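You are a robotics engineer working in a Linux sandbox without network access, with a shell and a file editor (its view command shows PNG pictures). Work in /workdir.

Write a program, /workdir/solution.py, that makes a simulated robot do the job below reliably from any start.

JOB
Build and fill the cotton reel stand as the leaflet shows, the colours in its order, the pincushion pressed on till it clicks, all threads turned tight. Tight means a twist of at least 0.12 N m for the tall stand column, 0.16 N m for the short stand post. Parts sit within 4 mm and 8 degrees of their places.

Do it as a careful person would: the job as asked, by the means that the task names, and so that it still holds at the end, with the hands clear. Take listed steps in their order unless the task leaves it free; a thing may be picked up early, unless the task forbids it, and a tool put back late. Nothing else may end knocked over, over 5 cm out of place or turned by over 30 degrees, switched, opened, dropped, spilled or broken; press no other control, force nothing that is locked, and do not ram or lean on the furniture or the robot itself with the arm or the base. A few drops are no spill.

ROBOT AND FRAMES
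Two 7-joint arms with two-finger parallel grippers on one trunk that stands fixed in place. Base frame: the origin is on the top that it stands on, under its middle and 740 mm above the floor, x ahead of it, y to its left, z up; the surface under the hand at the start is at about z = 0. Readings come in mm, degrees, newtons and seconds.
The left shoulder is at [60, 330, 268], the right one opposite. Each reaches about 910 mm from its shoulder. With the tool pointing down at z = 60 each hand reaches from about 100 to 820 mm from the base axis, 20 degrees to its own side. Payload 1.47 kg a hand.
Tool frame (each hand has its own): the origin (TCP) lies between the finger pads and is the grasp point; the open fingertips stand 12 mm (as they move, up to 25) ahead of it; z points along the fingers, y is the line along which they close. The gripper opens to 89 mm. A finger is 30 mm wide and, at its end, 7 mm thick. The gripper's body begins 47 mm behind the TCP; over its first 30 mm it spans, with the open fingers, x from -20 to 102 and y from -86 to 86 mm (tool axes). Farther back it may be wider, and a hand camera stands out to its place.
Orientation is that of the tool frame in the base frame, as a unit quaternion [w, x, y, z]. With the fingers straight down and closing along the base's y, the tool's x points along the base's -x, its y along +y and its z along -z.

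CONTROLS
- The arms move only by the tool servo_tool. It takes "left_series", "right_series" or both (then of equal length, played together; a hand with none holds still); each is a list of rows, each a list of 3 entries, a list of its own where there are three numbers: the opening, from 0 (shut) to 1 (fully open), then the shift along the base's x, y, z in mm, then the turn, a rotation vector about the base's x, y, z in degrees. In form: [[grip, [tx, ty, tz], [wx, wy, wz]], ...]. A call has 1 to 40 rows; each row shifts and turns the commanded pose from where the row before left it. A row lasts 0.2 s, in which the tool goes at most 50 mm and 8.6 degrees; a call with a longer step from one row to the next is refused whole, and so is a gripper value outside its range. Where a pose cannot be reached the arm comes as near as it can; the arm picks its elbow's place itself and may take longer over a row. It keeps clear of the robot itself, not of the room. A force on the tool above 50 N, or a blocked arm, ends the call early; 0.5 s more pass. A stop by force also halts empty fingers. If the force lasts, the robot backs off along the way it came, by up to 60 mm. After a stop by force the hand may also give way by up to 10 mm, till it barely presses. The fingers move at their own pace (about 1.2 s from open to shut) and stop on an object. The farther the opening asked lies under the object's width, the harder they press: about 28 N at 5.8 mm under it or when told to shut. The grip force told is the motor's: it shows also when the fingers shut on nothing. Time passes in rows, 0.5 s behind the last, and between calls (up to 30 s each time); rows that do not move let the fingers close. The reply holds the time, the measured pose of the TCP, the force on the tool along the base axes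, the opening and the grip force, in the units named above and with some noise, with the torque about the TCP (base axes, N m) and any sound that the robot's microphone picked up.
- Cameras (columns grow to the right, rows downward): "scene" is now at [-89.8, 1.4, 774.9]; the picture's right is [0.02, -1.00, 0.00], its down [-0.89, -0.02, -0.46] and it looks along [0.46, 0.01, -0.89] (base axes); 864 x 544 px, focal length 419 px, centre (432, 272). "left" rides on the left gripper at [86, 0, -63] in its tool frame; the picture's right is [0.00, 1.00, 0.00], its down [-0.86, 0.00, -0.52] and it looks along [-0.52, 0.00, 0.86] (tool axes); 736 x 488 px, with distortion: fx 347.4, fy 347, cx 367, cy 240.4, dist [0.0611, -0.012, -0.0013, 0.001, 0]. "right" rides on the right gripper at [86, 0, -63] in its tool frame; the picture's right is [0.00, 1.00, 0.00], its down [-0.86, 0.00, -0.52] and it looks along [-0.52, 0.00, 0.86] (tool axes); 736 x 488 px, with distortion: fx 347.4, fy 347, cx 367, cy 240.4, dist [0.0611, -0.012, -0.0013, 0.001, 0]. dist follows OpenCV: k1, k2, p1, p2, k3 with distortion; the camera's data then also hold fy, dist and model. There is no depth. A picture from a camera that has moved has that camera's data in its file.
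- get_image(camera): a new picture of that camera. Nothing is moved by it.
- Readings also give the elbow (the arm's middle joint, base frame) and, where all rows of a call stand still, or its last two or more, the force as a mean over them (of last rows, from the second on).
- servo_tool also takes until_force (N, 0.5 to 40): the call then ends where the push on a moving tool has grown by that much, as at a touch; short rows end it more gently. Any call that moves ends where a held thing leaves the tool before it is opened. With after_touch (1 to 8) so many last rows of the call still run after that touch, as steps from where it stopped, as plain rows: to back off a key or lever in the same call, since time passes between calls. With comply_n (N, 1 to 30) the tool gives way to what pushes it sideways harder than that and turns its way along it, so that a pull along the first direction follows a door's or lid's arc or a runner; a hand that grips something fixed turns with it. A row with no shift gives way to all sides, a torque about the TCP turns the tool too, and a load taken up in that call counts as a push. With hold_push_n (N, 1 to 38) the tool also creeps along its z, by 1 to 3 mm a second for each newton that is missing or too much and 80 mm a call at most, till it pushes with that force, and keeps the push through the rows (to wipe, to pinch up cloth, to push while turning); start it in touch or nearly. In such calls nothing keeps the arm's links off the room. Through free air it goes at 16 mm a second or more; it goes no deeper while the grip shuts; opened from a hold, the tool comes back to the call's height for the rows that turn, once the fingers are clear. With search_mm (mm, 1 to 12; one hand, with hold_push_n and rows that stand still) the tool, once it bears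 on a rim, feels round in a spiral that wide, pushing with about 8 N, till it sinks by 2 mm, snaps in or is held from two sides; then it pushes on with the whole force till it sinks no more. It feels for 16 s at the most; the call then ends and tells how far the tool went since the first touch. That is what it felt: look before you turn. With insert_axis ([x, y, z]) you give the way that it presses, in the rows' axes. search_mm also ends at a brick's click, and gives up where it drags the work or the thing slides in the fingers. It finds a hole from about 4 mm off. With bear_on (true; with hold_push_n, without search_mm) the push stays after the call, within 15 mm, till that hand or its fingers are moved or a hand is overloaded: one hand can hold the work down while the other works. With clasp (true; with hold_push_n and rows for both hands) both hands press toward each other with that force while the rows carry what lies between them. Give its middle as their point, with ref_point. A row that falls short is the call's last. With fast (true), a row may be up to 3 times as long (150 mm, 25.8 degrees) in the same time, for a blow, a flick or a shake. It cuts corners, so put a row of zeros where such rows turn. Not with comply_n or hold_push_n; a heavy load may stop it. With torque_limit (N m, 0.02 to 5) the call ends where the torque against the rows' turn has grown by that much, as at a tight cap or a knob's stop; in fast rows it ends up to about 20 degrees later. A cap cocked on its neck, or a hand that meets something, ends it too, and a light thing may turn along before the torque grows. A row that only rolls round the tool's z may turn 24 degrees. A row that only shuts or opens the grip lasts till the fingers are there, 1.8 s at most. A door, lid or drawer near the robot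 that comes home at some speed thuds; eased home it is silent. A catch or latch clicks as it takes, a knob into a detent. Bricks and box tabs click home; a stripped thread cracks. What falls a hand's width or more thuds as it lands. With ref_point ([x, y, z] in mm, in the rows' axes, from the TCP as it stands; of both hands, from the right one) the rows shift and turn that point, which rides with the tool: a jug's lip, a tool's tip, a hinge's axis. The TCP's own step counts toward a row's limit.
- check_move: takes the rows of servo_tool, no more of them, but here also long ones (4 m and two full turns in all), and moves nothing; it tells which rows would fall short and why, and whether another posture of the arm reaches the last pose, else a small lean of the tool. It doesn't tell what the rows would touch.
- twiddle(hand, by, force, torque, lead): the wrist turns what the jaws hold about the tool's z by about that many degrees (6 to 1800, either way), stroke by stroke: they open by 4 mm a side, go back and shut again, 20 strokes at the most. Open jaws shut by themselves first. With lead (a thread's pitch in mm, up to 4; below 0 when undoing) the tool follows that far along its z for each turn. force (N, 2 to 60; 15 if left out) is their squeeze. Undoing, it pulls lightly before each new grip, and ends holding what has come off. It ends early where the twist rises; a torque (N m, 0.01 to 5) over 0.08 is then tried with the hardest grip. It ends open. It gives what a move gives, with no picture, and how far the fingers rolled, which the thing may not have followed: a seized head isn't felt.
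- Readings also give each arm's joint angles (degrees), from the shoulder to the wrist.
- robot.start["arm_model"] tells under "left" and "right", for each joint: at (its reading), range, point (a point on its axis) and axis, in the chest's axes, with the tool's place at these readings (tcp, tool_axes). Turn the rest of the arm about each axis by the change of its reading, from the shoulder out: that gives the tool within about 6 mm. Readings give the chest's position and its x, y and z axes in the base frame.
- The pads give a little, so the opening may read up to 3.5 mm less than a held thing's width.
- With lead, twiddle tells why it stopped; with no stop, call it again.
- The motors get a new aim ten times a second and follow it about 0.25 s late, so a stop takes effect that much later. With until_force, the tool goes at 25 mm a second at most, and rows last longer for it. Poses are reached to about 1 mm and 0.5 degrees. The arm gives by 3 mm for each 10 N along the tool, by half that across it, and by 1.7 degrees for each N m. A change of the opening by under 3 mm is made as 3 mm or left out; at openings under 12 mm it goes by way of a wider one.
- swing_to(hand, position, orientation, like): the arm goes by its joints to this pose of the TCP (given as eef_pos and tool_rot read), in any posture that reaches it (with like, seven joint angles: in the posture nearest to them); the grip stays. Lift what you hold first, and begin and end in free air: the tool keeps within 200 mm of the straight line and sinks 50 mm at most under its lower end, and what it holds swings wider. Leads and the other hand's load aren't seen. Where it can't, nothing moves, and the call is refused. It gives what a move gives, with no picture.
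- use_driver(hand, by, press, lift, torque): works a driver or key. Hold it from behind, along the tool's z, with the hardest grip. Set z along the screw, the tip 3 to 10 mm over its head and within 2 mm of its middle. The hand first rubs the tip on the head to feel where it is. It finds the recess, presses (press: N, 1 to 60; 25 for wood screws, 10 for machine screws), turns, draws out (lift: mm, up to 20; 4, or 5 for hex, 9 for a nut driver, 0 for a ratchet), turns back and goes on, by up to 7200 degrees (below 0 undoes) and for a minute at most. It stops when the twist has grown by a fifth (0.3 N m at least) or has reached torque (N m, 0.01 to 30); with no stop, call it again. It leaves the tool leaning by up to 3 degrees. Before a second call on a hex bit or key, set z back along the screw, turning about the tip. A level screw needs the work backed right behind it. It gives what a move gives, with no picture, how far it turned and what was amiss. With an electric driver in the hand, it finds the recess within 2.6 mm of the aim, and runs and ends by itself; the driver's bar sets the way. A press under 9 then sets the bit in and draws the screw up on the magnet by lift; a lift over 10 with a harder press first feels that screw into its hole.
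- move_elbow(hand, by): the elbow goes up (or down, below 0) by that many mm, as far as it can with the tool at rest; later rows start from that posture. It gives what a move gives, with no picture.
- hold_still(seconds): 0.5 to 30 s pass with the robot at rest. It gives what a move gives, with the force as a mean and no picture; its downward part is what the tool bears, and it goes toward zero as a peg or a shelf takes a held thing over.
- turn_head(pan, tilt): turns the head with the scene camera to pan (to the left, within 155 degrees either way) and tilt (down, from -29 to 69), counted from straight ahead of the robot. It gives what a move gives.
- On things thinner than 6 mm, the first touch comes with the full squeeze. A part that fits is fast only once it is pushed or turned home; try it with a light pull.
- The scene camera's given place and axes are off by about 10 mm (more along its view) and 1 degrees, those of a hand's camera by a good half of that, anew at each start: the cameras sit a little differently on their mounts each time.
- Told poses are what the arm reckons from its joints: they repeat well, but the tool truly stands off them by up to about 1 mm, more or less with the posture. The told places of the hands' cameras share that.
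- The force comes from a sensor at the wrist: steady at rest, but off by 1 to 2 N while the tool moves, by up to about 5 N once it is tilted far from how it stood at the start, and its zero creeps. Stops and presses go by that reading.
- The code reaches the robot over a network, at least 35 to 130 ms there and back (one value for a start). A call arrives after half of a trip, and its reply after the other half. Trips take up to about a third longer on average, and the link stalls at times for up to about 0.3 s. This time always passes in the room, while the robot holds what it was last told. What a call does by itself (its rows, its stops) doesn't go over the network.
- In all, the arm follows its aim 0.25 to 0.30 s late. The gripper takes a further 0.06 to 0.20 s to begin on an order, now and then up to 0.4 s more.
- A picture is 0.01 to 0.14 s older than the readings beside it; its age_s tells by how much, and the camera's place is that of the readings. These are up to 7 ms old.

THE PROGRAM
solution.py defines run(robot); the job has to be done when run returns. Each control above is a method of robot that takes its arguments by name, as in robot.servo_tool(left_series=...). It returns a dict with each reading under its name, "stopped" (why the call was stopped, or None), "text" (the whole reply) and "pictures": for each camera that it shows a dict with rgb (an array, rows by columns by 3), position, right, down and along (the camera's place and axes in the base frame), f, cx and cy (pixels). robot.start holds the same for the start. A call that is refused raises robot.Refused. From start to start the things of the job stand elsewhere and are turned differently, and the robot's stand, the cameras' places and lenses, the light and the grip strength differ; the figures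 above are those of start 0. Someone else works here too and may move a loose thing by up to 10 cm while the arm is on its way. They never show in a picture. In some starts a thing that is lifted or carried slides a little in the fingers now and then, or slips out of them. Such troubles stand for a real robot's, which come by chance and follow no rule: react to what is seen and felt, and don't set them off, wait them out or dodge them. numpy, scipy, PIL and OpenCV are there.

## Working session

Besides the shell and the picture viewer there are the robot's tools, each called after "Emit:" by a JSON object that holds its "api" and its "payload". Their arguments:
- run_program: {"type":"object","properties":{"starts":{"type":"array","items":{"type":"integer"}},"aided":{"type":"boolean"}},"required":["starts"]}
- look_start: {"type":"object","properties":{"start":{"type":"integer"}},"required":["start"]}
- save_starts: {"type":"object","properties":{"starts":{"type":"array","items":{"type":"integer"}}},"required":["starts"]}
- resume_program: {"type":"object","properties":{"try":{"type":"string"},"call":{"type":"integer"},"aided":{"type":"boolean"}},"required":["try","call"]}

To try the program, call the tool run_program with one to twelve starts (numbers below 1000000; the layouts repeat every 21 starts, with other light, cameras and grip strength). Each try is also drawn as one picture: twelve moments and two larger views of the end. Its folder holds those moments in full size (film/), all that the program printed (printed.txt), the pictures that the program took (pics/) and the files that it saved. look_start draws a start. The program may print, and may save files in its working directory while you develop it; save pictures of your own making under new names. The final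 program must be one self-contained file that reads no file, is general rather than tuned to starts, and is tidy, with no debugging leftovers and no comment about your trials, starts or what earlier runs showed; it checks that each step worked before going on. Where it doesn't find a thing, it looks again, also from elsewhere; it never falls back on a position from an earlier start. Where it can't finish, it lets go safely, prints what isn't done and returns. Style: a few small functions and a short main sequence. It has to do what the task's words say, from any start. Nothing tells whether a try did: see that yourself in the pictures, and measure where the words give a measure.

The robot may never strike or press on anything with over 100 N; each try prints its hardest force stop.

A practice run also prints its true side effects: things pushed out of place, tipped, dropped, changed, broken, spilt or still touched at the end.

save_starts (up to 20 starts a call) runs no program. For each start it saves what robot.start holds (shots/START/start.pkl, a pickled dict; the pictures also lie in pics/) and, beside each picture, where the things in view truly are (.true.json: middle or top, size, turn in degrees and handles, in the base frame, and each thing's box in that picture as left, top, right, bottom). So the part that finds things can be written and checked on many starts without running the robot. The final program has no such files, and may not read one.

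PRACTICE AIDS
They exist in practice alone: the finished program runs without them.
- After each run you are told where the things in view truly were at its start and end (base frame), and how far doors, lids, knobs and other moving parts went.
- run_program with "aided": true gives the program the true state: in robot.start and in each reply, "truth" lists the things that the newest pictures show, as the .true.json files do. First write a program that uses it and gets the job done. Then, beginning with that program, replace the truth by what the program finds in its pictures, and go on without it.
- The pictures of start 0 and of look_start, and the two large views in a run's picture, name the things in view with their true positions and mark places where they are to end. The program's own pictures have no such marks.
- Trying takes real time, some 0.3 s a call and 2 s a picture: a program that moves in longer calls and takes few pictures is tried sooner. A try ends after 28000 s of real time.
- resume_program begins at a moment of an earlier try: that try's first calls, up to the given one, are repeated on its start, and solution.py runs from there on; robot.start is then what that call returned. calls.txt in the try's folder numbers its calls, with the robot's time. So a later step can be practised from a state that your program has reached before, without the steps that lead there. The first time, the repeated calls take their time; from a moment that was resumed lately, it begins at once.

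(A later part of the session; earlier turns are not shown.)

Emit:
{"api": "run_program", "payload": {"starts": [85,86,87,88,89,90,91,100], "aided": true}}

```text
start 85: the program ran to its end; ended at 1070 s after 592 calls; force stops 0; side effects: none; picture: runs/053_start85/film.png
truly, at the start (base frame, mm): iron stand foot middle [272.0, -3.0, 16.0], turned -90.0 degrees; brass reel pin middle [383.0, 221.0, 37.0], turned 90.0 degrees; brass reel pin middle [383.0, 187.0, 37.0], turned 90.0 degrees; brass reel pin middle [383.0, 153.0, 37.0], turned 90.0 degrees; brass reel pin middle [383.0, 119.0, 37.0], turned 90.0 degrees; large cotton reel middle [445.0, 103.0, 21.0], turned -4.0 degrees; large cotton reel middle [478.0, 228.0, 21.0], turned -41.0 degrees; large cotton reel middle [446.0, -65.0, 21.0], turned 48.0 degrees; large cotton reel middle [217.0, 196.0, 21.0], turned 29.0 degrees; upper tier plate middle [304.0, -168.0, 21.0], turned 165.0 degrees; tall stand column middle [407.0, -257.0, 61.0], turned 121.0 degrees; short stand post middle [466.0, -180.0, 31.0], turned -116.0 degrees; pincushion middle [315.0, -372.0, 18.0], turned 169.0 degrees; pin block middle [383.0, 170.0, 11.0], turned -90.0 degrees; reel stand leaflet middle [637.0, -27.0, 133.0], turned -92.0 degrees
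truly, at the end (base frame, mm): iron stand foot middle [272.0, -3.0, 16.0], turned -90.0 degrees; brass reel pin middle [317.0, 42.0, 38.0], turned 62.0 degrees; brass reel pin middle [226.0, -49.0, 38.0], turned 75.0 degrees; brass reel pin middle [316.0, -49.0, 38.0], turned 105.0 degrees; large cotton reel middle [315.0, -49.0, 41.0], turned 28.0 degrees; large cotton reel middle [318.0, 43.0, 41.0], turned 4.0 degrees; large cotton reel middle [227.0, 41.0, 41.0], turned 32.0 degrees; large cotton reel middle [227.0, -50.0, 41.0], turned -16.0 degrees; upper tier plate middle [272.0, -4.0, 126.0], turned -178.0 degrees; small cotton reel middle [248.0, 18.0, 127.0], turned -150.0 degrees; small cotton reel middle [294.0, 20.0, 127.0], turned 34.0 degrees; small cotton reel middle [296.0, -27.0, 127.0], turned 84.0 degrees; small cotton reel middle [250.0, -28.0, 127.0], turned 3.0 degrees; tall stand column middle [272.0, -3.0, 81.0], turned 165.0 degrees; short stand post middle [272.0, -3.0, 162.0], turned -137.0 degrees
t1070 the stand is built

start 86: the program ran to its end; ended at 1031 s after 616 calls; force stops 0; side effects: none; picture: runs/053_start86/film.png
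truly, at the start (base frame, mm): iron stand foot middle [232.0, 290.0, 16.0], turned 179.0 degrees; brass reel pin middle [273.0, 592.0, 37.0], turned 89.0 degrees; brass reel pin middle [272.0, 558.0, 37.0], turned 89.0 degrees; brass reel pin middle [272.0, 524.0, 37.0], turned 89.0 degrees; brass reel pin middle [271.0, 490.0, 37.0], turned 89.0 degrees; large cotton reel middle [308.0, 102.0, 21.0], turned 45.0 degrees; large cotton reel middle [88.0, 548.0, 21.0], turned 154.0 degrees; large cotton reel middle [175.0, 559.0, 21.0], turned -144.0 degrees; large cotton reel middle [498.0, 311.0, 21.0], turned 162.0 degrees; upper tier plate middle [186.0, 472.0, 21.0], turned 177.0 degrees; small cotton reel middle [169.0, 122.0, 14.0], turned -116.0 degrees; small cotton reel middle [455.0, 187.0, 14.0], turned -167.0 degrees; small cotton reel middle [342.0, 160.0, 14.0], turned 80.0 degrees; small cotton reel middle [393.0, 137.0, 14.0], turned 141.0 degrees; tall stand column middle [77.0, 103.0, 61.0], turned -82.0 degrees; short stand post middle [427.0, -73.0, 31.0], turned 39.0 degrees
truly, at the end (base frame, mm): iron stand foot middle [232.0, 291.0, 16.0], turned 179.0 degrees; brass reel pin middle [278.0, 336.0, 38.0], turned 14.0 degrees; brass reel pin middle [188.0, 336.0, 38.0], turned 59.0 degrees; brass reel pin middle [277.0, 245.0, 38.0], turned 30.0 degrees; large cotton reel middle [278.0, 245.0, 41.0], turned 74.0 degrees; large cotton reel middle [277.0, 336.0, 41.0], turned 64.0 degrees; large cotton reel middle [188.0, 337.0, 41.0], turned -145.0 degrees; large cotton reel middle [187.0, 246.0, 41.0], turned -19.0 degrees; upper tier plate middle [233.0, 291.0, 126.0], turned 91.0 degrees; small cotton reel middle [257.0, 268.0, 127.0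], turned -87.0 degrees; small cotton reel middle [256.0, 315.0, 127.0], turned -78.0 degrees; small cotton reel middle [208.0, 314.0, 127.0], turned -132.0 degrees; tall stand column middle [232.0, 291.0, 81.0], turned -26.0 degrees; short stand post middle [232.0, 291.0, 162.0], turned 16.0 degrees; pincushion middle [232.0, 291.0, 202.0], turned 138.0 degrees
t598 the upper tier plate slipped out of the fingers
t1031 the stand is built

start 87: the program ran to its end; ended at 1036 s after 590 calls; force stops 0; side effects: none; picture: runs/053_start87/film.png
truly, at the start (base frame, mm): iron stand foot middle [278.0, -120.0, 16.0], turned -90.0 degrees; brass reel pin middle [357.0, 130.0, 37.0], turned 79.0 degrees; brass reel pin middle [350.0, 97.0, 37.0], turned 79.0 degrees; brass reel pin middle [344.0, 64.0, 37.0], turned 79.0 degrees; brass reel pin middle [338.0, 30.0, 37.0], turned 79.0 degrees; large cotton reel middle [265.0, 12.0, 21.0], turned 71.0 degrees; large cotton reel middle [441.0, 38.0, 21.0], turned -145.0 degrees; large cotton reel middle [262.0, 137.0, 21.0], turned 147.0 degrees; large cotton reel middle [353.0, 232.0, 21.0], turned -45.0 degrees; upper tier plate middle [458.0, -135.0, 21.0], turned -91.0 degrees; small cotton reel middle [125.0, -139.0, 14.0], turned -16.0 degrees; small cotton reel middle [467.0, -265.0, 14.0], turned 122.0 degrees; small cotton reel middle [368.0, -243.0, 14.0], turned -41.0 degrees; pincushion middle [382.0, -328.0, 18.0], turned -174.0 degrees; pin block middle [347.0, 80.0, 11.0], turned -101.0 degrees; reel stand leaflet middle [645.0, -155.0, 133.0], turned -90.0 degrees
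truly, at the end (base frame, mm): iron stand foot middle [277.0, -120.0, 16.0], turned -90.0 degrees; brass reel pin middle [323.0, -165.0, 38.0], turned 45.0 degrees; brass reel pin middle [231.0, -75.0, 38.0], turned 106.0 degrees; brass reel pin middle [322.0, -74.0, 38.0], turned 15.0 degrees; large cotton reel middle [323.0, -164.0, 41.0], turned 116.0 degrees; large cotton reel middle [322.0, -74.0, 41.0], turned 155.0 degrees; large cotton reel middle [232.0, -75.0, 41.0], turned 117.0 degrees; large cotton reel middle [233.0, -165.0, 41.0], turned -105.0 degrees; upper tier plate middle [277.0, -120.0, 126.0], turned -178.0 degrees; small cotton reel middle [252.0, -97.0, 127.0], turned 44.0 degrees; tall stand column middle [277.0, -120.0, 81.0], turned 168.0 degrees
t472 the large yellow reel was not where it had been
t1036 the stand is built

start 88: the program ran to its end; ended at 1085 s after 607 calls; force stops 0; side effects: none; picture: runs/053_start88/film.png
truly, at the start (base frame, mm): iron stand foot middle [277.0, -10.0, 16.0], turned -93.0 degrees; brass reel pin middle [363.0, 251.0, 37.0], turned 84.0 degrees; brass reel pin middle [360.0, 217.0, 37.0], turned 84.0 degrees; brass reel pin middle [356.0, 184.0, 37.0], turned 84.0 degrees; brass reel pin middle [352.0, 150.0, 37.0], turned 84.0 degrees; large cotton reel middle [143.0, 124.0, 21.0], turned 154.0 degrees; large cotton reel middle [132.0, 207.0, 21.0], turned -59.0 degrees; large cotton reel middle [132.0, 39.0, 21.0], turned 124.0 degrees; large cotton reel middle [444.0, 116.0, 21.0], turned -77.0 degrees; upper tier plate middle [436.0, -2.0, 21.0], turned -178.0 degrees; small cotton reel middle [354.0, -226.0, 14.0], turned -170.0 degrees; small cotton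 reel middle [149.0, -113.0, 14.0], turned 132.0 degrees; small cotton reel middle [78.0, -185.0, 14.0], turned -119.0 degrees; small cotton reel middle [407.0, -226.0, 14.0], turned -75.0 degrees; tall stand column middle [375.0, -163.0, 61.0], turned -134.0 degrees; short stand post middle [419.0, -100.0, 31.0], turned -77.0 degrees
truly, at the end (base frame, mm): iron stand foot middle [276.0, -10.0, 16.0], turned -93.0 degrees; brass reel pin middle [319.0, -57.0, 38.0], turned 26.0 degrees; brass reel pin middle [229.0, -52.0, 38.0], turned 57.0 degrees; brass reel pin middle [234.0, 38.0, 38.0], turned 87.0 degrees; large cotton reel middle [320.0, -57.0, 41.0], turned -179.0 degrees; large cotton reel middle [325.0, 33.0, 41.0], turned -32.0 degrees; large cotton reel middle [235.0, 37.0, 41.0], turned 120.0 degrees; large cotton reel middle [229.0, -52.0, 41.0], turned -65.0 degrees; upper tier plate middle [277.0, -9.0, 126.0], turned 179.0 degrees; small cotton reel middle [254.0, 15.0, 127.0], turned -69.0 degrees; small cotton reel middle [253.0, -33.0, 127.0], turned 84.0 degrees; small cotton reel middle [299.0, -33.0, 127.0], turned 132.0 degrees; small cotton reel middle [300.0, 14.0, 127.0], turned -34.0 degrees; tall stand column middle [276.0, -10.0, 81.0], turned -108.0 degrees; short stand post middle [276.0, -10.0, 162.0], turned -85.0 degrees; pincushion middle [276.0, -10.0, 202.0], turned -14.0 degrees
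t1084 the stand is built

start 89: the program ran to its end; ended at 990 s after 575 calls; force stops 0; side effects: none; picture: runs/053_start89/film.png
truly, at the start (base frame, mm): iron stand foot middle [303.0, -129.0, 16.0], turned -99.0 degrees; brass reel pin middle [383.0, 109.0, 37.0], turned 67.0 degrees; brass reel pin middle [370.0, 77.0, 37.0], turned 67.0 degrees; brass reel pin middle [357.0, 46.0, 37.0], turned 67.0 degrees; brass reel pin middle [343.0, 15.0, 37.0], turned 67.0 degrees; large cotton reel middle [272.0, 155.0, 21.0], turned 37.0 degrees; large cotton reel middle [307.0, 221.0, 21.0], turned -141.0 degrees; large cotton reel middle [262.0, 11.0, 21.0], turned 177.0 degrees; large cotton reel middle [133.0, 89.0, 21.0], turned 90.0 degrees; upper tier plate middle [441.0, -318.0, 21.0], turned 175.0 degrees; small cotton reel middle [75.0, -102.0, 14.0], turned -68.0 degrees; small cotton reel middle [54.0, -201.0, 14.0], turned 158.0 degrees; small cotton reel middle [266.0, -296.0, 14.0], turned 51.0 degrees; small cotton reel middle [444.0, -399.0, 14.0], turned 133.0 degrees; tall stand column middle [293.0, -424.0, 61.0], turned 95.0 degrees; short stand post middle [136.0, -163.0, 31.0], turned -112.0 degrees
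truly, at the end (base frame, mm): iron stand foot middle [303.0, -129.0, 16.0], turned -99.0 degrees; brass reel pin middle [341.0, -181.0, 38.0], turned -10.0 degrees; brass reel pin middle [265.0, -78.0, 38.0], turned 96.0 degrees; brass reel pin middle [354.0, -92.0, 38.0], turned 66.0 degrees; large cotton reel middle [341.0, -181.0, 41.0], turned 78.0 degrees; large cotton reel middle [354.0, -93.0, 41.0], turned 140.0 degrees; large cotton reel middle [265.0, -78.0, 41.0], turned 153.0 degrees; large cotton reel middle [250.0, -168.0, 41.0], turned 81.0 degrees; upper tier plate middle [303.0, -130.0, 126.0], turned 173.0 degrees; small cotton reel middle [283.0, -103.0, 127.0], turned -18.0 degrees; small cotton reel middle [276.0, -150.0, 127.0], turned -90.0 degrees; small cotton reel middle [322.0, -155.0, 127.0], turned 56.0 degrees; small cotton reel middle [329.0, -109.0, 127.0], turned -116.0 degrees; tall stand column middle [303.0, -129.0, 81.0], turned 145.0 degrees; short stand post middle [303.0, -129.0, 162.0], turned -156.0 degrees; pincushion middle [303.0, -129.0, 202.0], turned -3.0 degrees
t990 the stand is built

start 90: the program ran to its end; ended at 1212 s after 657 calls; force stops 0; side effects: none; picture: runs/053_start90/film.png
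truly, at the start (base frame, mm): iron stand foot middle [261.0, -18.0, 16.0], turned -90.0 degrees; brass reel pin middle [305.0, 254.0, 37.0], turned 76.0 degrees; brass reel pin middle [297.0, 221.0, 37.0], turned 76.0 degrees; brass reel pin middle [289.0, 188.0, 37.0], turned 76.0 degrees; brass reel pin middle [280.0, 155.0, 37.0], turned 76.0 degrees; large cotton reel middle [427.0, 55.0, 21.0], turned -13.0 degrees; large cotton reel middle [469.0, 200.0, 21.0], turned -31.0 degrees; large cotton reel middle [157.0, 216.0, 21.0], turned -2.0 degrees; upper tier plate middle [430.0, -33.0, 21.0], turned 80.0 degrees; small cotton reel middle [476.0, -231.0, 14.0], turned -170.0 degrees; small cotton reel middle [355.0, -169.0, 14.0], turned 150.0 degrees; short stand post middle [320.0, -238.0, 31.0], turned -76.0 degrees; pincushion middle [432.0, -172.0, 18.0], turned -156.0 degrees; pin block middle [293.0, 205.0, 11.0], turned -104.0 degrees; reel stand leaflet middle [630.0, -105.0, 133.0], turned -95.0 degrees
truly, at the end (base frame, mm): iron stand foot middle [261.0, -18.0, 16.0], turned -90.0 degrees; brass reel pin middle [306.0, -63.0, 38.0], turned 15.0 degrees; brass reel pin middle [216.0, -64.0, 38.0], turned 74.0 degrees; brass reel pin middle [215.0, 27.0, 38.0], turned 91.0 degrees; large cotton reel middle [307.0, -63.0, 41.0], turned -14.0 degrees; large cotton reel middle [306.0, 26.0, 41.0], turned -73.0 degrees; large cotton reel middle [216.0, 26.0, 41.0], turned 30.0 degrees; large cotton reel middle [216.0, -63.0, 41.0], turned -16.0 degrees; upper tier plate middle [261.0, -19.0, 126.0], turned 91.0 degrees; small cotton reel middle [284.0, 6.0, 127.0], turned 73.0 degrees; small cotton reel middle [237.0, 5.0, 127.0], turned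 16.0 degrees; small cotton reel middle [238.0, -43.0, 127.0], turned 90.0 degrees; tall stand column middle [261.0, -18.0, 81.0], turned 33.0 degrees; short stand post middle [261.0, -18.0, 162.0], turned -64.0 degrees; pincushion middle [261.0, -18.0, 202.0], turned -141.0 degrees
t724 the upper tier plate slipped out of the fingers
t1212 the stand is built

start 91: the program ran to its end; ended at 1035 s after 593 calls; force stops 0; side effects: none; picture: runs/053_start91/film.png
truly, at the start (base frame, mm): iron stand foot middle [241.0, 33.0, 16.0], turned -91.0 degrees; brass reel pin middle [326.0, 287.0, 37.0], turned 81.0 degrees; brass reel pin middle [321.0, 253.0, 37.0], turned 81.0 degrees; brass reel pin middle [316.0, 219.0, 37.0], turned 81.0 degrees; brass reel pin middle [311.0, 186.0, 37.0], turned 81.0 degrees; large cotton reel middle [403.0, 253.0, 21.0], turned 91.0 degrees; large cotton reel middle [211.0, 267.0, 21.0], turned 174.0 degrees; upper tier plate middle [410.0, -3.0, 21.0], turned -80.0 degrees; small cotton reel middle [361.0, -231.0, 14.0], turned 95.0 degrees; small cotton reel middle [442.0, -151.0, 14.0], turned 156.0 degrees; small cotton reel middle [363.0, -346.0, 14.0], turned 111.0 degrees; small cotton reel middle [378.0, -113.0, 14.0], turned -44.0 degrees; tall stand column middle [119.0, -143.0, 61.0], turned -112.0 degrees; short stand post middle [93.0, 7.0, 31.0], turned 84.0 degrees; pin block middle [319.0, 236.0, 11.0], turned -99.0 degrees; reel stand leaflet middle [596.0, 46.0, 133.0], turned -91.0 degrees
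truly, at the end (base frame, mm): iron stand foot middle [241.0, 33.0, 16.0], turned -91.0 degrees; brass reel pin middle [286.0, -12.0, 38.0], turned 14.0 degrees; brass reel pin middle [194.0, -11.0, 38.0], turned 59.0 degrees; brass reel pin middle [196.0, 79.0, 38.0], turned 89.0 degrees; large cotton reel middle [286.0, -12.0, 41.0], turned -145.0 degrees; large cotton reel middle [287.0, 77.0, 41.0], turned 30.0 degrees; large cotton reel middle [196.0, 78.0, 41.0], turned -130.0 degrees; large cotton reel middle [194.0, -11.0, 41.0], turned 113.0 degrees; upper tier plate middle [241.0, 33.0, 126.0], turned -90.0 degrees; small cotton reel middle [264.0, 58.0, 127.0], turned 50.0 degrees; small cotton reel middle [218.0, 9.0, 127.0], turned -105.0 degrees; tall stand column middle [241.0, 33.0, 81.0], turned -113.0 degrees; short stand post middle [241.0, 33.0, 162.0], turned 33.0 degrees; pincushion middle [241.0, 33.0, 202.0], turned 17.0 degrees
t494 the large red reel was not where it had been
t1035 the stand is built

start 100: the program ran to its end; ended at 1061 s after 600 calls; force stops 0; side effects: none; picture: runs/053_start100/film.png
truly, at the start (base frame, mm): iron stand foot middle [228.0, 130.0, 16.0], turned -90.0 degrees; brass reel pin middle [296.0, 363.0, 37.0], turned 83.0 degrees; brass reel pin middle [292.0, 329.0, 37.0], turned 83.0 degrees; brass reel pin middle [288.0, 295.0, 37.0], turned 83.0 degrees; brass reel pin middle [285.0, 262.0, 37.0], turned 83.0 degrees; large cotton reel middle [212.0, 286.0, 21.0], turned -87.0 degrees; large cotton reel middle [283.0, 481.0, 21.0], turned 17.0 degrees; large cotton reel middle [106.0, 425.0, 21.0], turned 168.0 degrees; upper tier plate middle [395.0, 167.0,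 21.0], turned 180.0 degrees; small cotton reel middle [410.0, -187.0, 14.0], turned -75.0 degrees; small cotton reel middle [64.0, 49.0, 14.0], turned 178.0 degrees; small cotton reel middle [284.0, -21.0, 14.0], turned 27.0 degrees; tall stand column middle [352.0, -19.0, 61.0], turned 103.0 degrees; pincushion middle [343.0, -99.0, 18.0], turned -25.0 degrees; reel stand leaflet middle [594.0, 152.0, 133.0], turned -88.0 degrees; pin block middle [290.0, 312.0, 11.0], turned -97.0 degrees
truly, at the end (base frame, mm): iron stand foot middle [228.0, 130.0, 16.0], turned -90.0 degrees; brass reel pin middle [273.0, 85.0, 38.0], turned 0.0 degrees; brass reel pin middle [183.0, 175.0, 38.0], turned 90.0 degrees; brass reel pin middle [273.0, 175.0, 38.0], turned 180.0 degrees; large cotton reel middle [273.0, 84.0, 41.0], turned -111.0 degrees; large cotton reel middle [273.0, 175.0, 41.0], turned -72.0 degrees; large cotton reel middle [183.0, 175.0, 41.0], turned -163.0 degrees; upper tier plate middle [228.0, 130.0, 126.0], turned -178.0 degrees; small cotton reel middle [253.0, 107.0, 127.0], turned -45.0 degrees; small cotton reel middle [252.0, 154.0, 127.0], turned 163.0 degrees; small cotton reel middle [205.0, 153.0, 127.0], turned 86.0 degrees; tall stand column middle [228.0, 130.0, 81.0], turned 103.0 degrees; short stand post middle [228.0, 130.0, 162.0], turned -146.0 degrees; pincushion middle [228.0, 130.0, 202.0], turned -9.0 degrees
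t1061 the stand is built
```

```bash
cd /workdir && ls && cat build.sh && wc -l src/*.py && cat src/a_shapes.py
```

```text
build.sh
dev
log.txt
pics
runs
shots
solution.py
src
start0
tmp
truths.pkl
util.py
#!/bin/sh
cd /workdir; cat src/*.py > tmp/clean.py
if [ "$1" = clean ]; then cp tmp/clean.py solution.py; else cat tmp/clean.py dev/rec.py $1 > solution.py; fi
python3 -m py_compile solution.py && rm -rf __pycache__
  237 src/a_shapes.py
  357 src/b_vision.py
  128 src/c_motion.py
   98 src/d_plan.py
  399 src/e_job.py
 1219 total
"""Builds and fills the cotton reel stand. Lengths are in mm and angles in degrees, in the base frame."""
from collections import Counter
from copy import copy
from dataclasses import dataclass, field, replace
from itertools import islice, product
from typing import NamedTuple

import cv2
import numpy as np
from scipy.ndimage import gaussian_filter, minimum_filter1d, shift
from scipy.optimize import least_squares
from scipy.spatial.transform import Rotation

X, Y, Z = np.eye(3)
STILL = np.zeros(3)


def wrap(angle, period=360):
    return (angle + period / 2) % period - period / 2


def heading(angle):
    angle = np.radians(angle)
    return np.stack([np.cos(angle), np.sin(angle), 0 * angle], -1)


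def bearing(v):
    return np.degrees(np.arctan2(v[1], v[0]))


def unit(v):
    return v / (np.linalg.norm(v, axis=-1, keepdims=True) + 1e-9)


def apart(p, q):
    """Distance as seen from above."""
    return np.linalg.norm((p - q)[..., :2], axis=-1)


def turn(vector):
    return Rotation.from_rotvec(vector, degrees=True).as_matrix()


def attitude(yaw, tilt=0):
    return turn(yaw * Z) @ turn(tilt * Y)


def turn_between(start, end):
    return Rotation.from_matrix(end @ start.T).as_rotvec(degrees=True)


def rotation_of(quaternion):
    return Rotation.from_quat(np.roll(quaternion, -1)).as_matrix()


def circle(z, r, n):
    return r * heading(np.arange(n) * 360 / n) + z * Z


# ---------------------------------------------------------------- what the things are like

# Darkest and lightest brightness, then red over green and yellow over blue: logarithms, relative to the table.
PAINTS = {
    "green": (-1.0, -0.1, -0.38, 0.25), "blue": (-1.0, -0.1, -0.30, -0.50),
    "yellow": (-0.7, 0.2, 0.17, 0.91), "red": (-1.0, -0.1, 0.73, 0.45),
    "white": (0.25, 0.9, 0.03, 0.05), "pink": (-0.6, 0.3, 0.41, 0.10),
    "crimson": (-1.0, -0.2, 0.75, 0.30), "walnut": (-1.1, -0.3, 0.30, 0.38),
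    "iron": (-0.9, -0.25, -0.18, 0.01), "beech": (-0.25, 0.2, 0.21, 0.41), "brass": (-1.0, 0.5, 0.19, 0.74),
}
FOOT_TOP, HOLE_CIRCLE, PLATE_CIRCLE = 20, 64, 32.5
CORNERS = heading(45 + 90 * np.arange(4))
RINGS = HOLE_CIRCLE * CORNERS + FOOT_TOP * Z
SLOTS = np.outer([-51, -17, 17, 51], X) + 5 * Z


class Shape:
    """Turned bodies side by side. Each is (place, profile, rims), with profile and rims as (height, radius).

    Its colour shows at the spots, or along the core when it lies; the halo lies round them and shows another."""

    def __init__(self, *bodies, spots, period=0, flat=90):
        self.flat = flat    # its tilt when it lies on the table
        self.period = period    # it looks the same after a turn by this much; 0 if it is round
        self.bodies = [(place, *np.array(profile, float).T) for place, profile, _ in bodies]
        self.height = max(z[-1] for _, z, _ in self.bodies)
        self.radius = self.span = max(np.linalg.norm(place) + r.max() for place, _, r in self.bodies)
        self.spots = np.vstack([circle(z, r, 12) for z, r in spots])
        self.halo = np.vstack([circle(z, self.radius + 7, 12) for z, _ in spots])
        self.core = np.outer(np.linspace(0.12, 0.88, 9), self.bodies[0][1][-1] * Z)
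        rims, skin = [], []
        for place, _, circles in bodies:
            for z, r in circles:
                ring = circle(0, r, int(np.clip(2.5 * r, 16, 80)))
                rims.append(np.stack([place + ring + z * Z, np.cross(Z, unit(ring))]))
        for place, zs, rs in self.bodies:
            for z in np.arange(zs[0] + 1, zs[-1], 2.5):
                low, r, high = np.interp([z - 0.5, z, z + 0.5], zs, rs)
                skin.append(np.stack([place + circle(z, r, 36), unit(circle(low - high, 1, 36))]))
        self.rim, self.tangent = np.hstack(rims)
        self.skin, self.normal = np.hstack(skin)
        self.hull = np.vstack([self.rim, self.spots, self.skin[::7]])

    def contains(self, points):
        return np.any([apart(points, place) < np.interp(points[..., 2], z, r, 0, 0) - 0.2
                       for place, z, r in self.bodies], 0)


class Box(Shape):
    def __init__(self, length, width, height):
        self.half = np.array([length, width, height]) / 2
        self.period, self.height, self.radius, self.span = 180, height, width / 2, length / 2
        corners = np.array([(-1, -1, 0), (1, -1, 0), (1, 1, 0), (-1, 1, 0)]) * self.half
        sides = np.roll(corners, -1, 0) - corners
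        edge = np.vstack([corners + k * sides for k in np.arange(0, 1, 0.05)])
        self.rim, self.tangent = np.vstack([edge, edge + height * Z]), np.tile(unit(sides), (40, 1))
        self.spots, self.halo = 0.7 * edge[::3] + height * Z, edge[::3] * [1.2, 1.7, 0] + height / 2 * Z
        self.skin = self.normal = np.empty((0, 3))
        self.hull = np.vstack([self.rim, self.spots])

    def contains(self, points):
        return (np.abs(points - self.height / 2 * Z) < self.half - 0.2).all(-1)


def rod(radius, low, high, place=STILL):
    """A round bar with a bevelled tip."""
    return place, [(low, radius), (high - 1.5, radius), (high, radius - 1.2)], [(low, radius), (high, radius - 1.2)]


def reel(radius, height, bore):
    def both_ends(end):
        return end + [(height - z, r) for z, r in end[::-1]]

    profile = both_ends([(0, radius), (3.5, radius), (3.6, radius - 0.7)])
    rims = both_ends([(1.2, bore), (0, bore + 2.2), (0, radius - 1.3), (0.7, radius), (3.8, radius - 0.7)])
    return Shape((STILL, profile, rims), spots=[(height, 0.66 * radius)])


FOOT = Shape((STILL, [(0, 87), (10, 87), (19, 83.6), (FOOT_TOP, 82)], [(0, 87), (10, 87), (19, 83.6)]),
             *[(HOLE_CIRCLE * c, [(19, 1), (19.1, 1)], [(FOOT_TOP, 3.9), (FOOT_TOP, 6.6)]) for c in CORNERS],
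             spots=[(FOOT_TOP, 45), (FOOT_TOP, 76)], period=90)
COLUMN = Shape((STILL, [(0, 17.8), (7, 17.8), (25, 10.3), (35, 13), (45, 10.3), (52, 12.9), (85, 12.9)],
                [(0.5, 17.8), (83.7, 12.9), (85, 11.7)]), rod(4.1, 85, 122),
               spots=[(10, 9), (45, 7), (80, 9)], flat=93.6)
PIN = Shape(rod(3.3, 1.7, 64), spots=[(30, 1.5), (45, 1.5), (60, 1.5)])
PLATE = Shape((STILL, [(0, 45.6), (8, 45.6), (8.1, 13.4), (26, 13.4)], [(0, 45.6), (8, 45.6), (25.5, 13.4), (26, 4.6)]),
              *[rod(2.6, 8, 42, PLATE_CIRCLE * c) for c in CORNERS], spots=[(8, 22), (8, 39)], period=90)
POST = Shape((STILL, [(0, 12.3), (14, 11.8), (20.5, 8.5), (26, 12.2), (32, 12.6), (51, 12.6), (52, 11.4)],
              [(0.9, 12.3), (50.6, 12.6), (52, 11.4)]), rod(3.9, 52, 61), spots=[(8, 8), (28, 8), (48, 8)])
CUSHION = Shape((STILL, [(0, 5), (2.4, 21), (10, 21), (11, 18), (16, 20.3), (21, 21), (26, 20.3), (30, 18), (34, 13.5),
                         (37, 6)], [(3.5, 20.8), (14.4, 19.9)]), spots=[(24, 14), (33, 6)])
LARGE_REEL, SMALL_REEL, BLOCK = reel(15.8, 42, 4.2), reel(11.5, 28, 3.7), Box(140, 40, 22)
ARM_BASE = Shape((STILL, [(0, 63), (10, 63), (11, 46), (330, 46)], [(0, 63)]), spots=[(10, 55)])
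HEAD_POLE = Shape((STILL, [(0, 55), (130, 50), (131, 28), (600, 28)], [(0, 55)]), spots=[(130, 40)])


@dataclass(eq=False)
class Thing:
    """A thing at some place. Its copies, at other places, count as the same thing."""
    name: str
    shape: Shape
    paint: str
    grasp: float = 0    # height of the grasp point over its underside
    width: float = 0    # its width there
    p: np.ndarray = field(default_factory=STILL.copy)    # middle of its underside
    R: np.ndarray = field(default_factory=lambda: np.eye(3))
    riders: list = field(default_factory=list)    # the things that stand on it

    def __eq__(self, other):
        return self.name == other.name

    @property
    def middle(self):
        return self.world(self.shape.height / 2 * Z)

    @property
    def bottom(self):
        return self.world(self.shape.hull)[:, 2].min()

    @property
    def tilt(self):
        return np.degrees(np.arccos(self.R[2, 2].clip(-1, 1)))

    @property
    def lying(self):
        return self.tilt > 40

    def distance(self, points):
        """From its outline, as seen from above. Its outline is taken as a line with a width."""
        half = (self.shape.span - self.shape.radius) * self.R[:, 0] + self.shape.height / 2 * self.R[:, 2]
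        along = (points - self.middle)[..., :2] @ half[:2] / (half[:2] @ half[:2] + 1e-6)
        return apart(points, self.middle + along.clip(-1, 1)[..., None] * half) - self.shape.radius

    def world(self, points):
        return self.p + points @ self.R.T

    def local(self, points):
        return (points - self.p) @ self.R

    def move(self, p, R):
        for rider in self.riders:
            rider.move(p + R @ self.local(rider.p), R @ self.R.T @ rider.R)
        self.p, self.R = p, R

    def at(self, p, R=None):
        """A copy of it, moved there."""
        moved = replace(self, riders=[replace(rider) for rider in self.riders])
        moved.move(p, self.R if R is None else R)
        return moved

    def reversed(self):
        """A copy of a lying part, with its ends changed over."""
        return self.at(self.world(self.shape.height * Z), self.R * [1, -1, -1])


CAMERA = np.array([86, 0, -63])    # in the tool frame
PAD = 12    # from the TCP to where the pads bear on a part


def fingertip(width):
    """How far the fingertips stand ahead of the TCP at this opening."""
    return np.sqrt(55 ** 2 - (width / 2 - 9) ** 2) - 30


def hand_boxes(width):
    """The hand as boxes (x from, to; |y| from, to; z from, to) in the tool frame, the fingers first."""
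    gap, tip = width / 2, fingertip(width)
    return [(-16, 16, gap, gap + 7, tip - 42, tip), (-9, 9, gap, gap + 13, tip - 42, tip - 9),
            (-14, 14, gap, gap + 18, tip - 72, tip - 42), (-7, 7, gap, gap + 32, tip - 72, tip - 50),
            (-7, 7, gap, 53 + 0.4 * width, -80, tip - 62), (-26, 26, 0, 50, -80, -47), (-38, 38, 0, 52, -130, -80),
            (-58, -35, 0, 16, -124, -78), (38, 80, 0, 8, -120, -92), (72, 112, 0, 22, -102, -55),
            (-50, 50, 0, 50, -300, -130)]


def hand_corners(width):
    """The eight corners of each of these boxes, and of its mirror image."""
    return np.array([[(x, side * y, z) for x in box[:2] for y in box[2:4] for z in box[4:]]
                     for box in hand_boxes(width) for side in (-1, 1)])
```

```bash
cd /workdir && cat src/b_vision.py
```

```text
# ---------------------------------------------------------------- seeing


def tints_of(logs):
    """Brightness and hue of each pixel relative to the grey table around it."""
    tints = cv2.transform(logs, np.float32([[1 / 3, 1 / 3, 1 / 3], [1, -1, 0], [0.5, 0.5, -1]]))
    small = cv2.resize(tints, None, fx=0.125, fy=0.125, interpolation=cv2.INTER_AREA)
    pale = (np.hypot(small[..., 1], small[..., 2]) < 0.3) & (small[..., 0] > np.percentile(small[..., 0], 50))
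    grey = np.median(small[pale], 0) if pale.any() else np.float32([5, 0, 0])
    off = small - grey
    table = np.float32((np.hypot(off[..., 1], off[..., 2]) < 0.12) & (off[..., 0] > -0.5))[..., None]
    light = cv2.GaussianBlur(off * table, (0, 0), 5) / (cv2.GaussianBlur(table, (0, 0), 5)[..., None] + 0.02)
    return tints - grey - cv2.resize(light, tints.shape[1::-1])


def edges_of(logs):
    """Strength of the colour edges, as vectors at twice the angle of their normals."""
    dx, dy = (cv2.Sobel(logs, -1, *order, scale=1 / 8) for order in ((1, 0), (0, 1)))
    edges = np.dstack([(dx * dx - dy * dy).mean(2), 2 * (dx * dy).mean(2)])
    strength = np.sqrt(np.linalg.norm(edges, axis=2, keepdims=True)) + 1e-6
    return edges / (strength * (strength + 0.06))


def likeness(tints, paint):
    dark, light, red, yellow = PAINTS[paint]
    hue = np.hypot(tints[..., 1] - red, tints[..., 2] - yellow) / (0.06 + 0.13 * np.hypot(red, yellow))
    shade = (tints[..., 0] - np.clip(tints[..., 0], dark, light)) / 0.1
    return np.exp(-(hue ** 2 + shade ** 2) / 2)


def unhidden(points, eye, things):
    """Which of the points are behind none of the things, as seen from the eye."""
    rays = points + np.geomspace(2.2, 150, 28)[:, None, None] * unit(eye - points)
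    seen = np.ones(len(points), bool)
    for thing in things:
        near = seen & (apart(rays, thing.p).min(0) < apart(thing.world(thing.shape.hull), thing.p).max())
        seen[near] = ~thing.shape.contains(thing.local(rays[:, near])).any(0)
    return seen


class View:
    """A picture of a hand's camera, with where it was taken from."""

    def __init__(self, arm, picture):
        self.arm, self.width = arm, arm.width
        self.p, self.R = arm.p, arm.R
        self.focal, self.centre = np.array([picture["f"], picture["fy"]]), np.array([picture["cx"], picture["cy"]])
        self.dist, self.told_axes = picture["dist"], np.array([picture[k] for k in ("right", "down", "along")]).T
        logs = np.log(cv2.GaussianBlur(np.float32(picture["rgb"]), (0, 0), 0.7) + 12)
        self.tints, self.edges = tints_of(logs), edges_of(logs)
        self.soft_edges = cv2.GaussianBlur(self.edges, (0, 0), 2.5)
        self.mount(arm.mount)
        self.mask_fingers()

    def mount(self, error):
        self.eye = self.p + self.R @ (CAMERA + error[:3])
        self.axes = self.told_axes @ turn(error[3:])

    def beside(self, bodies):
        """1 for the pixels that are clear of these bodies, each given by its corners; 0 for the rest."""
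        clear = np.ones(self.tints.shape[:2], np.uint8)
        for corners in bodies:
            cv2.fillConvexPoly(clear, cv2.convexHull(np.int32(self.pixels(corners))), 0)
        return np.float32(cv2.erode(clear, np.ones((7, 7)), borderValue=0))

    def mask_fingers(self):
        self.clear = self.beside(self.p + hand_corners(self.width)[:12] @ self.R.T)

    def without(self, things):
        """A copy with these things wiped out of it."""
        view, kept = copy(self), self.beside(thing.world(thing.shape.hull) for thing in things)[..., None]
        view.tints, view.edges, view.soft_edges = self.tints * kept, self.edges * kept, self.soft_edges * kept
        return view

    def pixels(self, points):
        local = (points - self.eye) @ self.axes
        depth = np.maximum(local[..., 2], 10)
        x, y = local[..., 0] / depth, local[..., 1] / depth
        k1, k2, p1, p2, _ = self.dist
        r2 = np.minimum(x * x + y * y, 3)
        scale = 1 + r2 * (k1 + k2 * r2) + 2 * (p1 * y + p2 * x)
        return np.stack([x * scale + p2 * r2, y * scale + p1 * r2], -1) * self.focal + self.centre

    def read(self, layer, points):
        """The layer's values where a table of points is seen; zero outside the picture."""
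        return cv2.remap(layer, np.float32(self.pixels(points)), None, cv2.INTER_LINEAR)

    def shows(self, points, things=()):
        """Which of the points are in the picture, and behind neither the fingers nor these things."""
        _, across, ahead = ((points - self.p) @ self.R).T
        between = (np.abs(across) < self.width / 2 - 1) & (np.abs(ahead) < 25) & (apart(points, self.p) < 50)
        seen = between | (self.read(self.clear, points[None])[0] > 0.99)
        seen[seen] = unhidden(points[seen], self.eye, things)
        return seen

    def outline(self, things, others):
        """Points on the visible edges of the things, and the edges expected there."""
        points, along = [], []
        for thing in things:
            shape = thing.shape
            ray = unit(thing.local(self.eye) - shape.skin)
            front = ((ray * shape.normal).sum(1) > -0.087 * apart(ray, STILL)).reshape(-1, 36)
            inner = minimum_filter1d(front, 3, 0, mode="nearest") & minimum_filter1d(front, 3, 1, mode="wrap")
            grazed = (front & ~inner).ravel()
            points.append(thing.world(np.vstack([shape.rim, shape.skin[grazed]])))
            along.append(np.vstack([shape.tangent, np.cross(shape.normal, ray)[grazed]]) @ thing.R.T)
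        points, along = np.vstack(points), np.vstack(along)
        dx, dy = unit(self.pixels(points + along) - self.pixels(points)).T
        seen = self.shows(points, [*things, *others])
        return points[seen], np.stack([dy * dy - dx * dx, -2 * dx * dy], 1)[seen]


class Match(NamedTuple):
    """A thing as fitted to pictures, and how well its edges and its colour agree with them, from 0 to 1."""
    thing: Thing
    edge: float = 0
    colour: float = 0

    @property
    def worth(self):
        return self.edge * max(self.colour, 0) ** 0.5

    @property
    def good(self):
        return self.edge > 0.27 and self.colour > 0.03

    @property
    def sure(self):
        return self.edge > 0.38 and self.good

    @property
    def likely(self):
        """Enough for a thing that is where it was expected: the hand's shadow may hide its colour."""
        return self.edge > 0.42 or self.good


def sharpest(*matches):
    return max(matches, key=lambda match: match.edge)


def fit(thing, views, others, shifts, turns=(), pivot=None, bias=0.02):
    """Moves a copy of the thing by at most these shifts and turns, till it agrees best with the views."""
    pivot = thing.p if pivot is None else pivot
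    moves = np.array([[*s, *STILL] for s in shifts] + [[*STILL, *t] for t in turns])
    spots, halo = thing.world(thing.shape.core if thing.lying else thing.shape.spots), thing.world(thing.shape.halo)
    clues = [(view, *view.outline([thing, *thing.riders], others), view.shows(spots, others + thing.riders))
             for view in views]
    clues = [clue for clue in clues if len(clue[1]) > 15]
    if not clues:
        return Match(thing)

    def moved(points, tries):
        move = tries @ moves
        return pivot + move[:, None, :3] + (points - pivot) @ turn(-move[:, 3:])

    def agreement(tries, soft=False):
        edge, colour = [], [np.zeros((len(tries), 1))]
        for view, points, expected, shown in clues:
            edge.append((view.read(view.soft_edges if soft else view.edges, moved(points, tries)) * expected).sum(2))
            inside, around = (likeness(view.read(view.tints, moved(p, tries)), thing.paint) for p in (spots, halo))
            colour.append(inside[:, shown] - 0.7 * around.mean(1, keepdims=True))
        return np.hstack(edge).mean(1), np.hstack(colour).mean(1)

    chance = np.random.default_rng(0)
    tries = chance.uniform(-1, 1, (100 * len(moves) ** 2, len(moves)))
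    tries[0] = 0
    for step in range(9):
        edge, colour = agreement(tries, soft=step < 2)
        best = tries[np.argsort(bias * (tries ** 2).sum(1) - edge - 0.4 * 0.7 ** step * colour)[:12]]
        spread = np.cov(best.T, bias=True) + (0.06 * 0.6 ** step) ** 2 * np.eye(len(moves))
        tries = np.vstack([best, chance.multivariate_normal(best[:3].mean(0), spread, 30 * len(moves)).clip(-1, 1)])
    (edge,), (colour,) = agreement(best[:1])
    return Match(thing.at(moved(thing.p[None], best[:1])[0, 0], turn((best[0] @ moves)[3:]) @ thing.R), edge, colour)


def fit_resting(thing, views, others, within):
    turns = [10 * Z] if thing.shape.period or thing.tilt > 20 else []
    return fit(thing, views, others, [within * X, within * Y], turns, thing.middle)


def fit_leaning(part, views, others, within):
    """A fit at any height and tilt, unless that sinks into what it lies on. It counts for less than a plain fit."""
    match = fit(part, views, others, within * np.eye(3), (3 + within) * part.R.T[:2], part.middle)
    core = match.thing.world(part.shape.core)
    sunk = match.thing.bottom < -2 or match.thing.lying and any(core[:, 2] < floor_under(core, others) + 1)
    return Match(part) if sunk else match._replace(edge=match.edge - 0.04)


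def fit_held(part, view, others):
    """How the part sits in the fingers: as it was gripped, unless it has plainly slid down or swung between them."""
    across, pads = view.R[:, 1], part.world((part.grasp - PAD) * Z)
    level = np.cross(Z, across)
    kept = fit(part, [view], others, [2 * level, 1.5 * across], [3 * Z] if part.shape.period else [])
    slid = sharpest(*[fit(kept.thing.at(kept.thing.p - down * Z), [view], others, [1.5 * level, 7 * Z])
                      for down in (2, 13, 24)])
    swung = fit(slid.thing, [view], others, [2.5 * level, across, 4 * Z], [15 * across], pads)
    return (kept, slid, swung)[np.argmax([max(kept.edge, 0.28), slid.edge - 0.05, swung.edge - 0.1])]


def nearest_views(thing, views, others, count):
    spots = thing.world(thing.shape.spots)
    worth = [view.shows(spots, others).mean() ** 2 / np.linalg.norm(view.eye - thing.p) for view in views]
    return [views[k] for k in np.argsort(worth)[::-1][:count] if worth[k] > 0]


def votes_for(paint, views, points):
    """How well the views show this colour at a table of points. Near views count most."""
    weights = [view.read(view.clear, points) / ((points - view.eye) ** 2).sum(2) + 1e-8 for view in views]
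    return np.average([likeness(view.read(view.tints, points), paint) for view in views], 0, weights)


def grid_over(region):
    (x0, y0), (x1, y1) = region
    return np.mgrid[x0:x1:3, y0:y1:3, 0:1].transpose(1, 2, 3, 0)[:, :, 0].astype(float)


def peaks(votes, grid, spacing):
    while votes.max() > 0.01:
        place = grid[np.unravel_index(votes.argmax(), votes.shape)]
        yield place
        votes[apart(grid, place) < spacing] = 0


def standing_places(thing, views, others, region):
    """The places in the region, away from the others, where the views show the thing's colour; the best first."""
    shape, grid = thing.shape, grid_over(region)
    votes = np.mean([votes_for(thing.paint, views, grid + z * Z) for z in np.unique(shape.spots[:, 2])], 0)
    votes = cv2.GaussianBlur(votes, (0, 0), shape.span / 6 if shape.period else 0.6)
    if not shape.period:
        inside, around = ([shift(votes, -p[:2] / 3, order=1, mode="nearest") for p in points]
                          for points in (shape.spots, shape.halo))
        votes = np.percentile(inside, 30, 0) - np.percentile(around, 70, 0)
    for other in others:
        votes[other.distance(grid) < 6] = 0
    return peaks(votes, grid, shape.radius + 8)


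def best_of(matches, others):
    """The best of the matches that are not in the place of another part."""
    parts = [other for other in others if other.grasp]
    return max(matches, key=lambda match: match.worth * all(part.distance(match.thing.middle) > 0 for part in parts))


def detect(thing, views, others, region):
    """The best match for the thing, standing somewhere in the region. A pin can't stand by itself."""
    if thing.shape is PIN:
        return Match(thing)
    best, period = Match(thing), thing.shape.period or 15
    yaws = bearing(thing.R[:, 0]) + wrap(np.arange(0, period, 15), period)
    for count, place in enumerate(islice(standing_places(thing, views, others, region), 12)):
        near = nearest_views(thing.at(place, np.eye(3)), views, others, 3)
        guesses = [thing.at(place, attitude(yaw)) for yaw in yaws]
        best = best_of([best, *[fit_resting(guess, near, others, 14) for guess in guesses]], others)
        if best.good and count >= (1 if thing.shape.period else 3):
            break
    return fit_resting(best.thing, nearest_views(best.thing, views, others, 4), others, 4) if best.edge else best


def floor_under(points, things):
    """The height of what a part would lie on at these points: the table, the foot or the pin block."""
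    return np.max([(thing.shape in (FOOT, BLOCK)) * (thing.distance(points) < -2) * thing.shape.height
                   for thing in things], 0)


def fallen_places(thing, views, others, region):
    """The points, away from the others, where the views show a patch of the part's colour; the best first."""
    radius, flat = thing.shape.radius, grid_over(region)
    flat[..., 2] = floor_under(flat, others) + radius
    grid = np.array([flat + z * Z for z in ((0, 12, 30) if thing.shape is PIN else (0,))])
    votes = np.array([votes_for(thing.paint, views, level) for level in grid])
    votes = gaussian_filter(votes, (0, radius / 6, radius / 6)) - gaussian_filter(votes, (0, radius, radius))
    for other in others:
        if other.shape not in (FOOT, BLOCK):
            votes[:, other.distance(flat) < 6] = 0
    return peaks(votes, grid, radius + 12)


def poses_through(thing, views, place, tilts, count):
    """The part in those poses through this point that best follow the colour in the views."""
    attitudes = np.array([attitude(yaw, tilt) for tilt in tilts for yaw in range(0, 360, 15)])
    heights = thing.shape.core[:, 2]
    cores = place + (heights - heights[:, None])[..., None] * attitudes[:, None, None, :, 2]
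    votes = votes_for(thing.paint, views, cores.reshape(-1, 9, 3)).mean(1).reshape(-1, 9) * (cores[..., 2].min(2) > -2)
    return [thing.at(place - heights[votes[k].argmax()] * attitudes[k, :, 2], attitudes[k])
            for k in np.argsort(-votes.max(1))[:count]]


def fallen_matches(thing, views, others, place):
    """Fits of the part lying at this point. By the foot or the block, a pin may also lean or stick in a hole."""
    near = nearest_views(thing.at(place, np.eye(3)), views, others, 4)
    for guess in poses_through(thing, views, place, [thing.shape.flat], 12 if thing.shape is PIN else 24):
        yield fit_resting(guess.at(guess.p + (floor_under(place, others) - guess.bottom) * Z), near, others, 8)
    if thing.shape is PIN and any(other.shape in (FOOT, BLOCK) and other.distance(place) < 50 for other in others):
        for guess in poses_through(thing, views, place, (2, 12, 24, 55, 66, 78), 8):
            yield fit_leaning(guess, near, others, 8)


def detect_fallen(thing, views, others, region):
    """The best match for the part, lying or leaning somewhere in the region."""
    views = [view.without(other for other in others if other.paint == thing.paint) for view in views]
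    places = islice(fallen_places(thing, views, others, region), 15)
    best = best_of([Match(thing), *[m for p in places for m in fallen_matches(thing, views, others, p)]], others)
    near = nearest_views(best.thing, views, others, 5)
    match = sharpest(fit_resting(best.thing, near, others, 3), fit_leaning(best.thing, near, others, 4))
    return match._replace(thing=thing.at(match.thing.p, attitude(bearing(match.thing.R[:, 2]), match.thing.tilt)))


def find(thing, views, others, region):
    """The best match for the thing in the region, whether it stands or has fallen over."""
    match = detect(thing, views, others, region)
    if match.sure or thing.shape.period:
        return match
    return sharpest(match, detect_fallen(thing, views, others, region))


def ring_near(place, view, within):
    """The pixel of the brass ring that the view shows near this place, if it shows one."""
    reach = within + 9
    patch = np.mgrid[-reach:reach + 0.1:0.25, -reach:reach + 0.1:0.25, 0:1].transpose(1, 2, 3, 0)[:, :, 0]
    inner = slice(4 * within, -4 * within)
    ring = cv2.GaussianBlur(np.float32(np.abs(apart(patch[inner, inner], STILL) - 5.3) < 1.3), (0, 0), 1.5)
    match = cv2.matchTemplate(view.read(view.tints, place + patch)[..., 2].clip(-0.1, 0.7), ring, cv2.TM_CCOEFF_NORMED)
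    if match.max() > 0.6 and view.shows(place + circle(0, 9, 8)).all():
        return view.pixels(place + [*np.array(np.unravel_index(match.argmax(), match.shape)) / 4 - within, 0])


def calibrate(arm, views, foot):
    """Works out how the arm's camera sits on its mount, from the brass rings of the foot as seen from all round.

    A guess holds the foot's shift and turn, then the mount's. Returns the foot, or None if the views disagree."""

    def assume(guess):
        for view in views:
            view.mount(guess[3:])
        return foot.at(foot.p + [*guess[:2], 0], turn(guess[2] * Z) @ foot.R)

    def sightings(guess, within):
        places = assume(guess).world(RINGS)
        return [(view, k, pixel) for view in views for k in range(4)
                if (pixel := ring_near(places[k], view, within)) is not None]

    def misfit(guess, seen):
        places = assume(guess).world(RINGS)
        return np.concatenate([view.pixels(places[k]) - pixel for view, k, pixel in seen] + [guess[3:] / 60])

    guess = max((np.r_[0, 0, yaw, arm.mount] for yaw in range(0, 90, 15)), key=lambda g: len(sightings(g, 18)))
    for within, noise in ((21, 2), (5, 0.4)):
        seen = sightings(guess, within)
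        guess = least_squares(misfit, guess, loss="cauchy", f_scale=noise, args=[seen]).x
    if len(seen) < 12 or np.percentile(np.abs(misfit(guess, seen)), 85) > 1.2:
        return None
    arm.mount, foot = guess[3:], assume(guess)
    for view in views:
        view.mask_fingers()
    return foot
```

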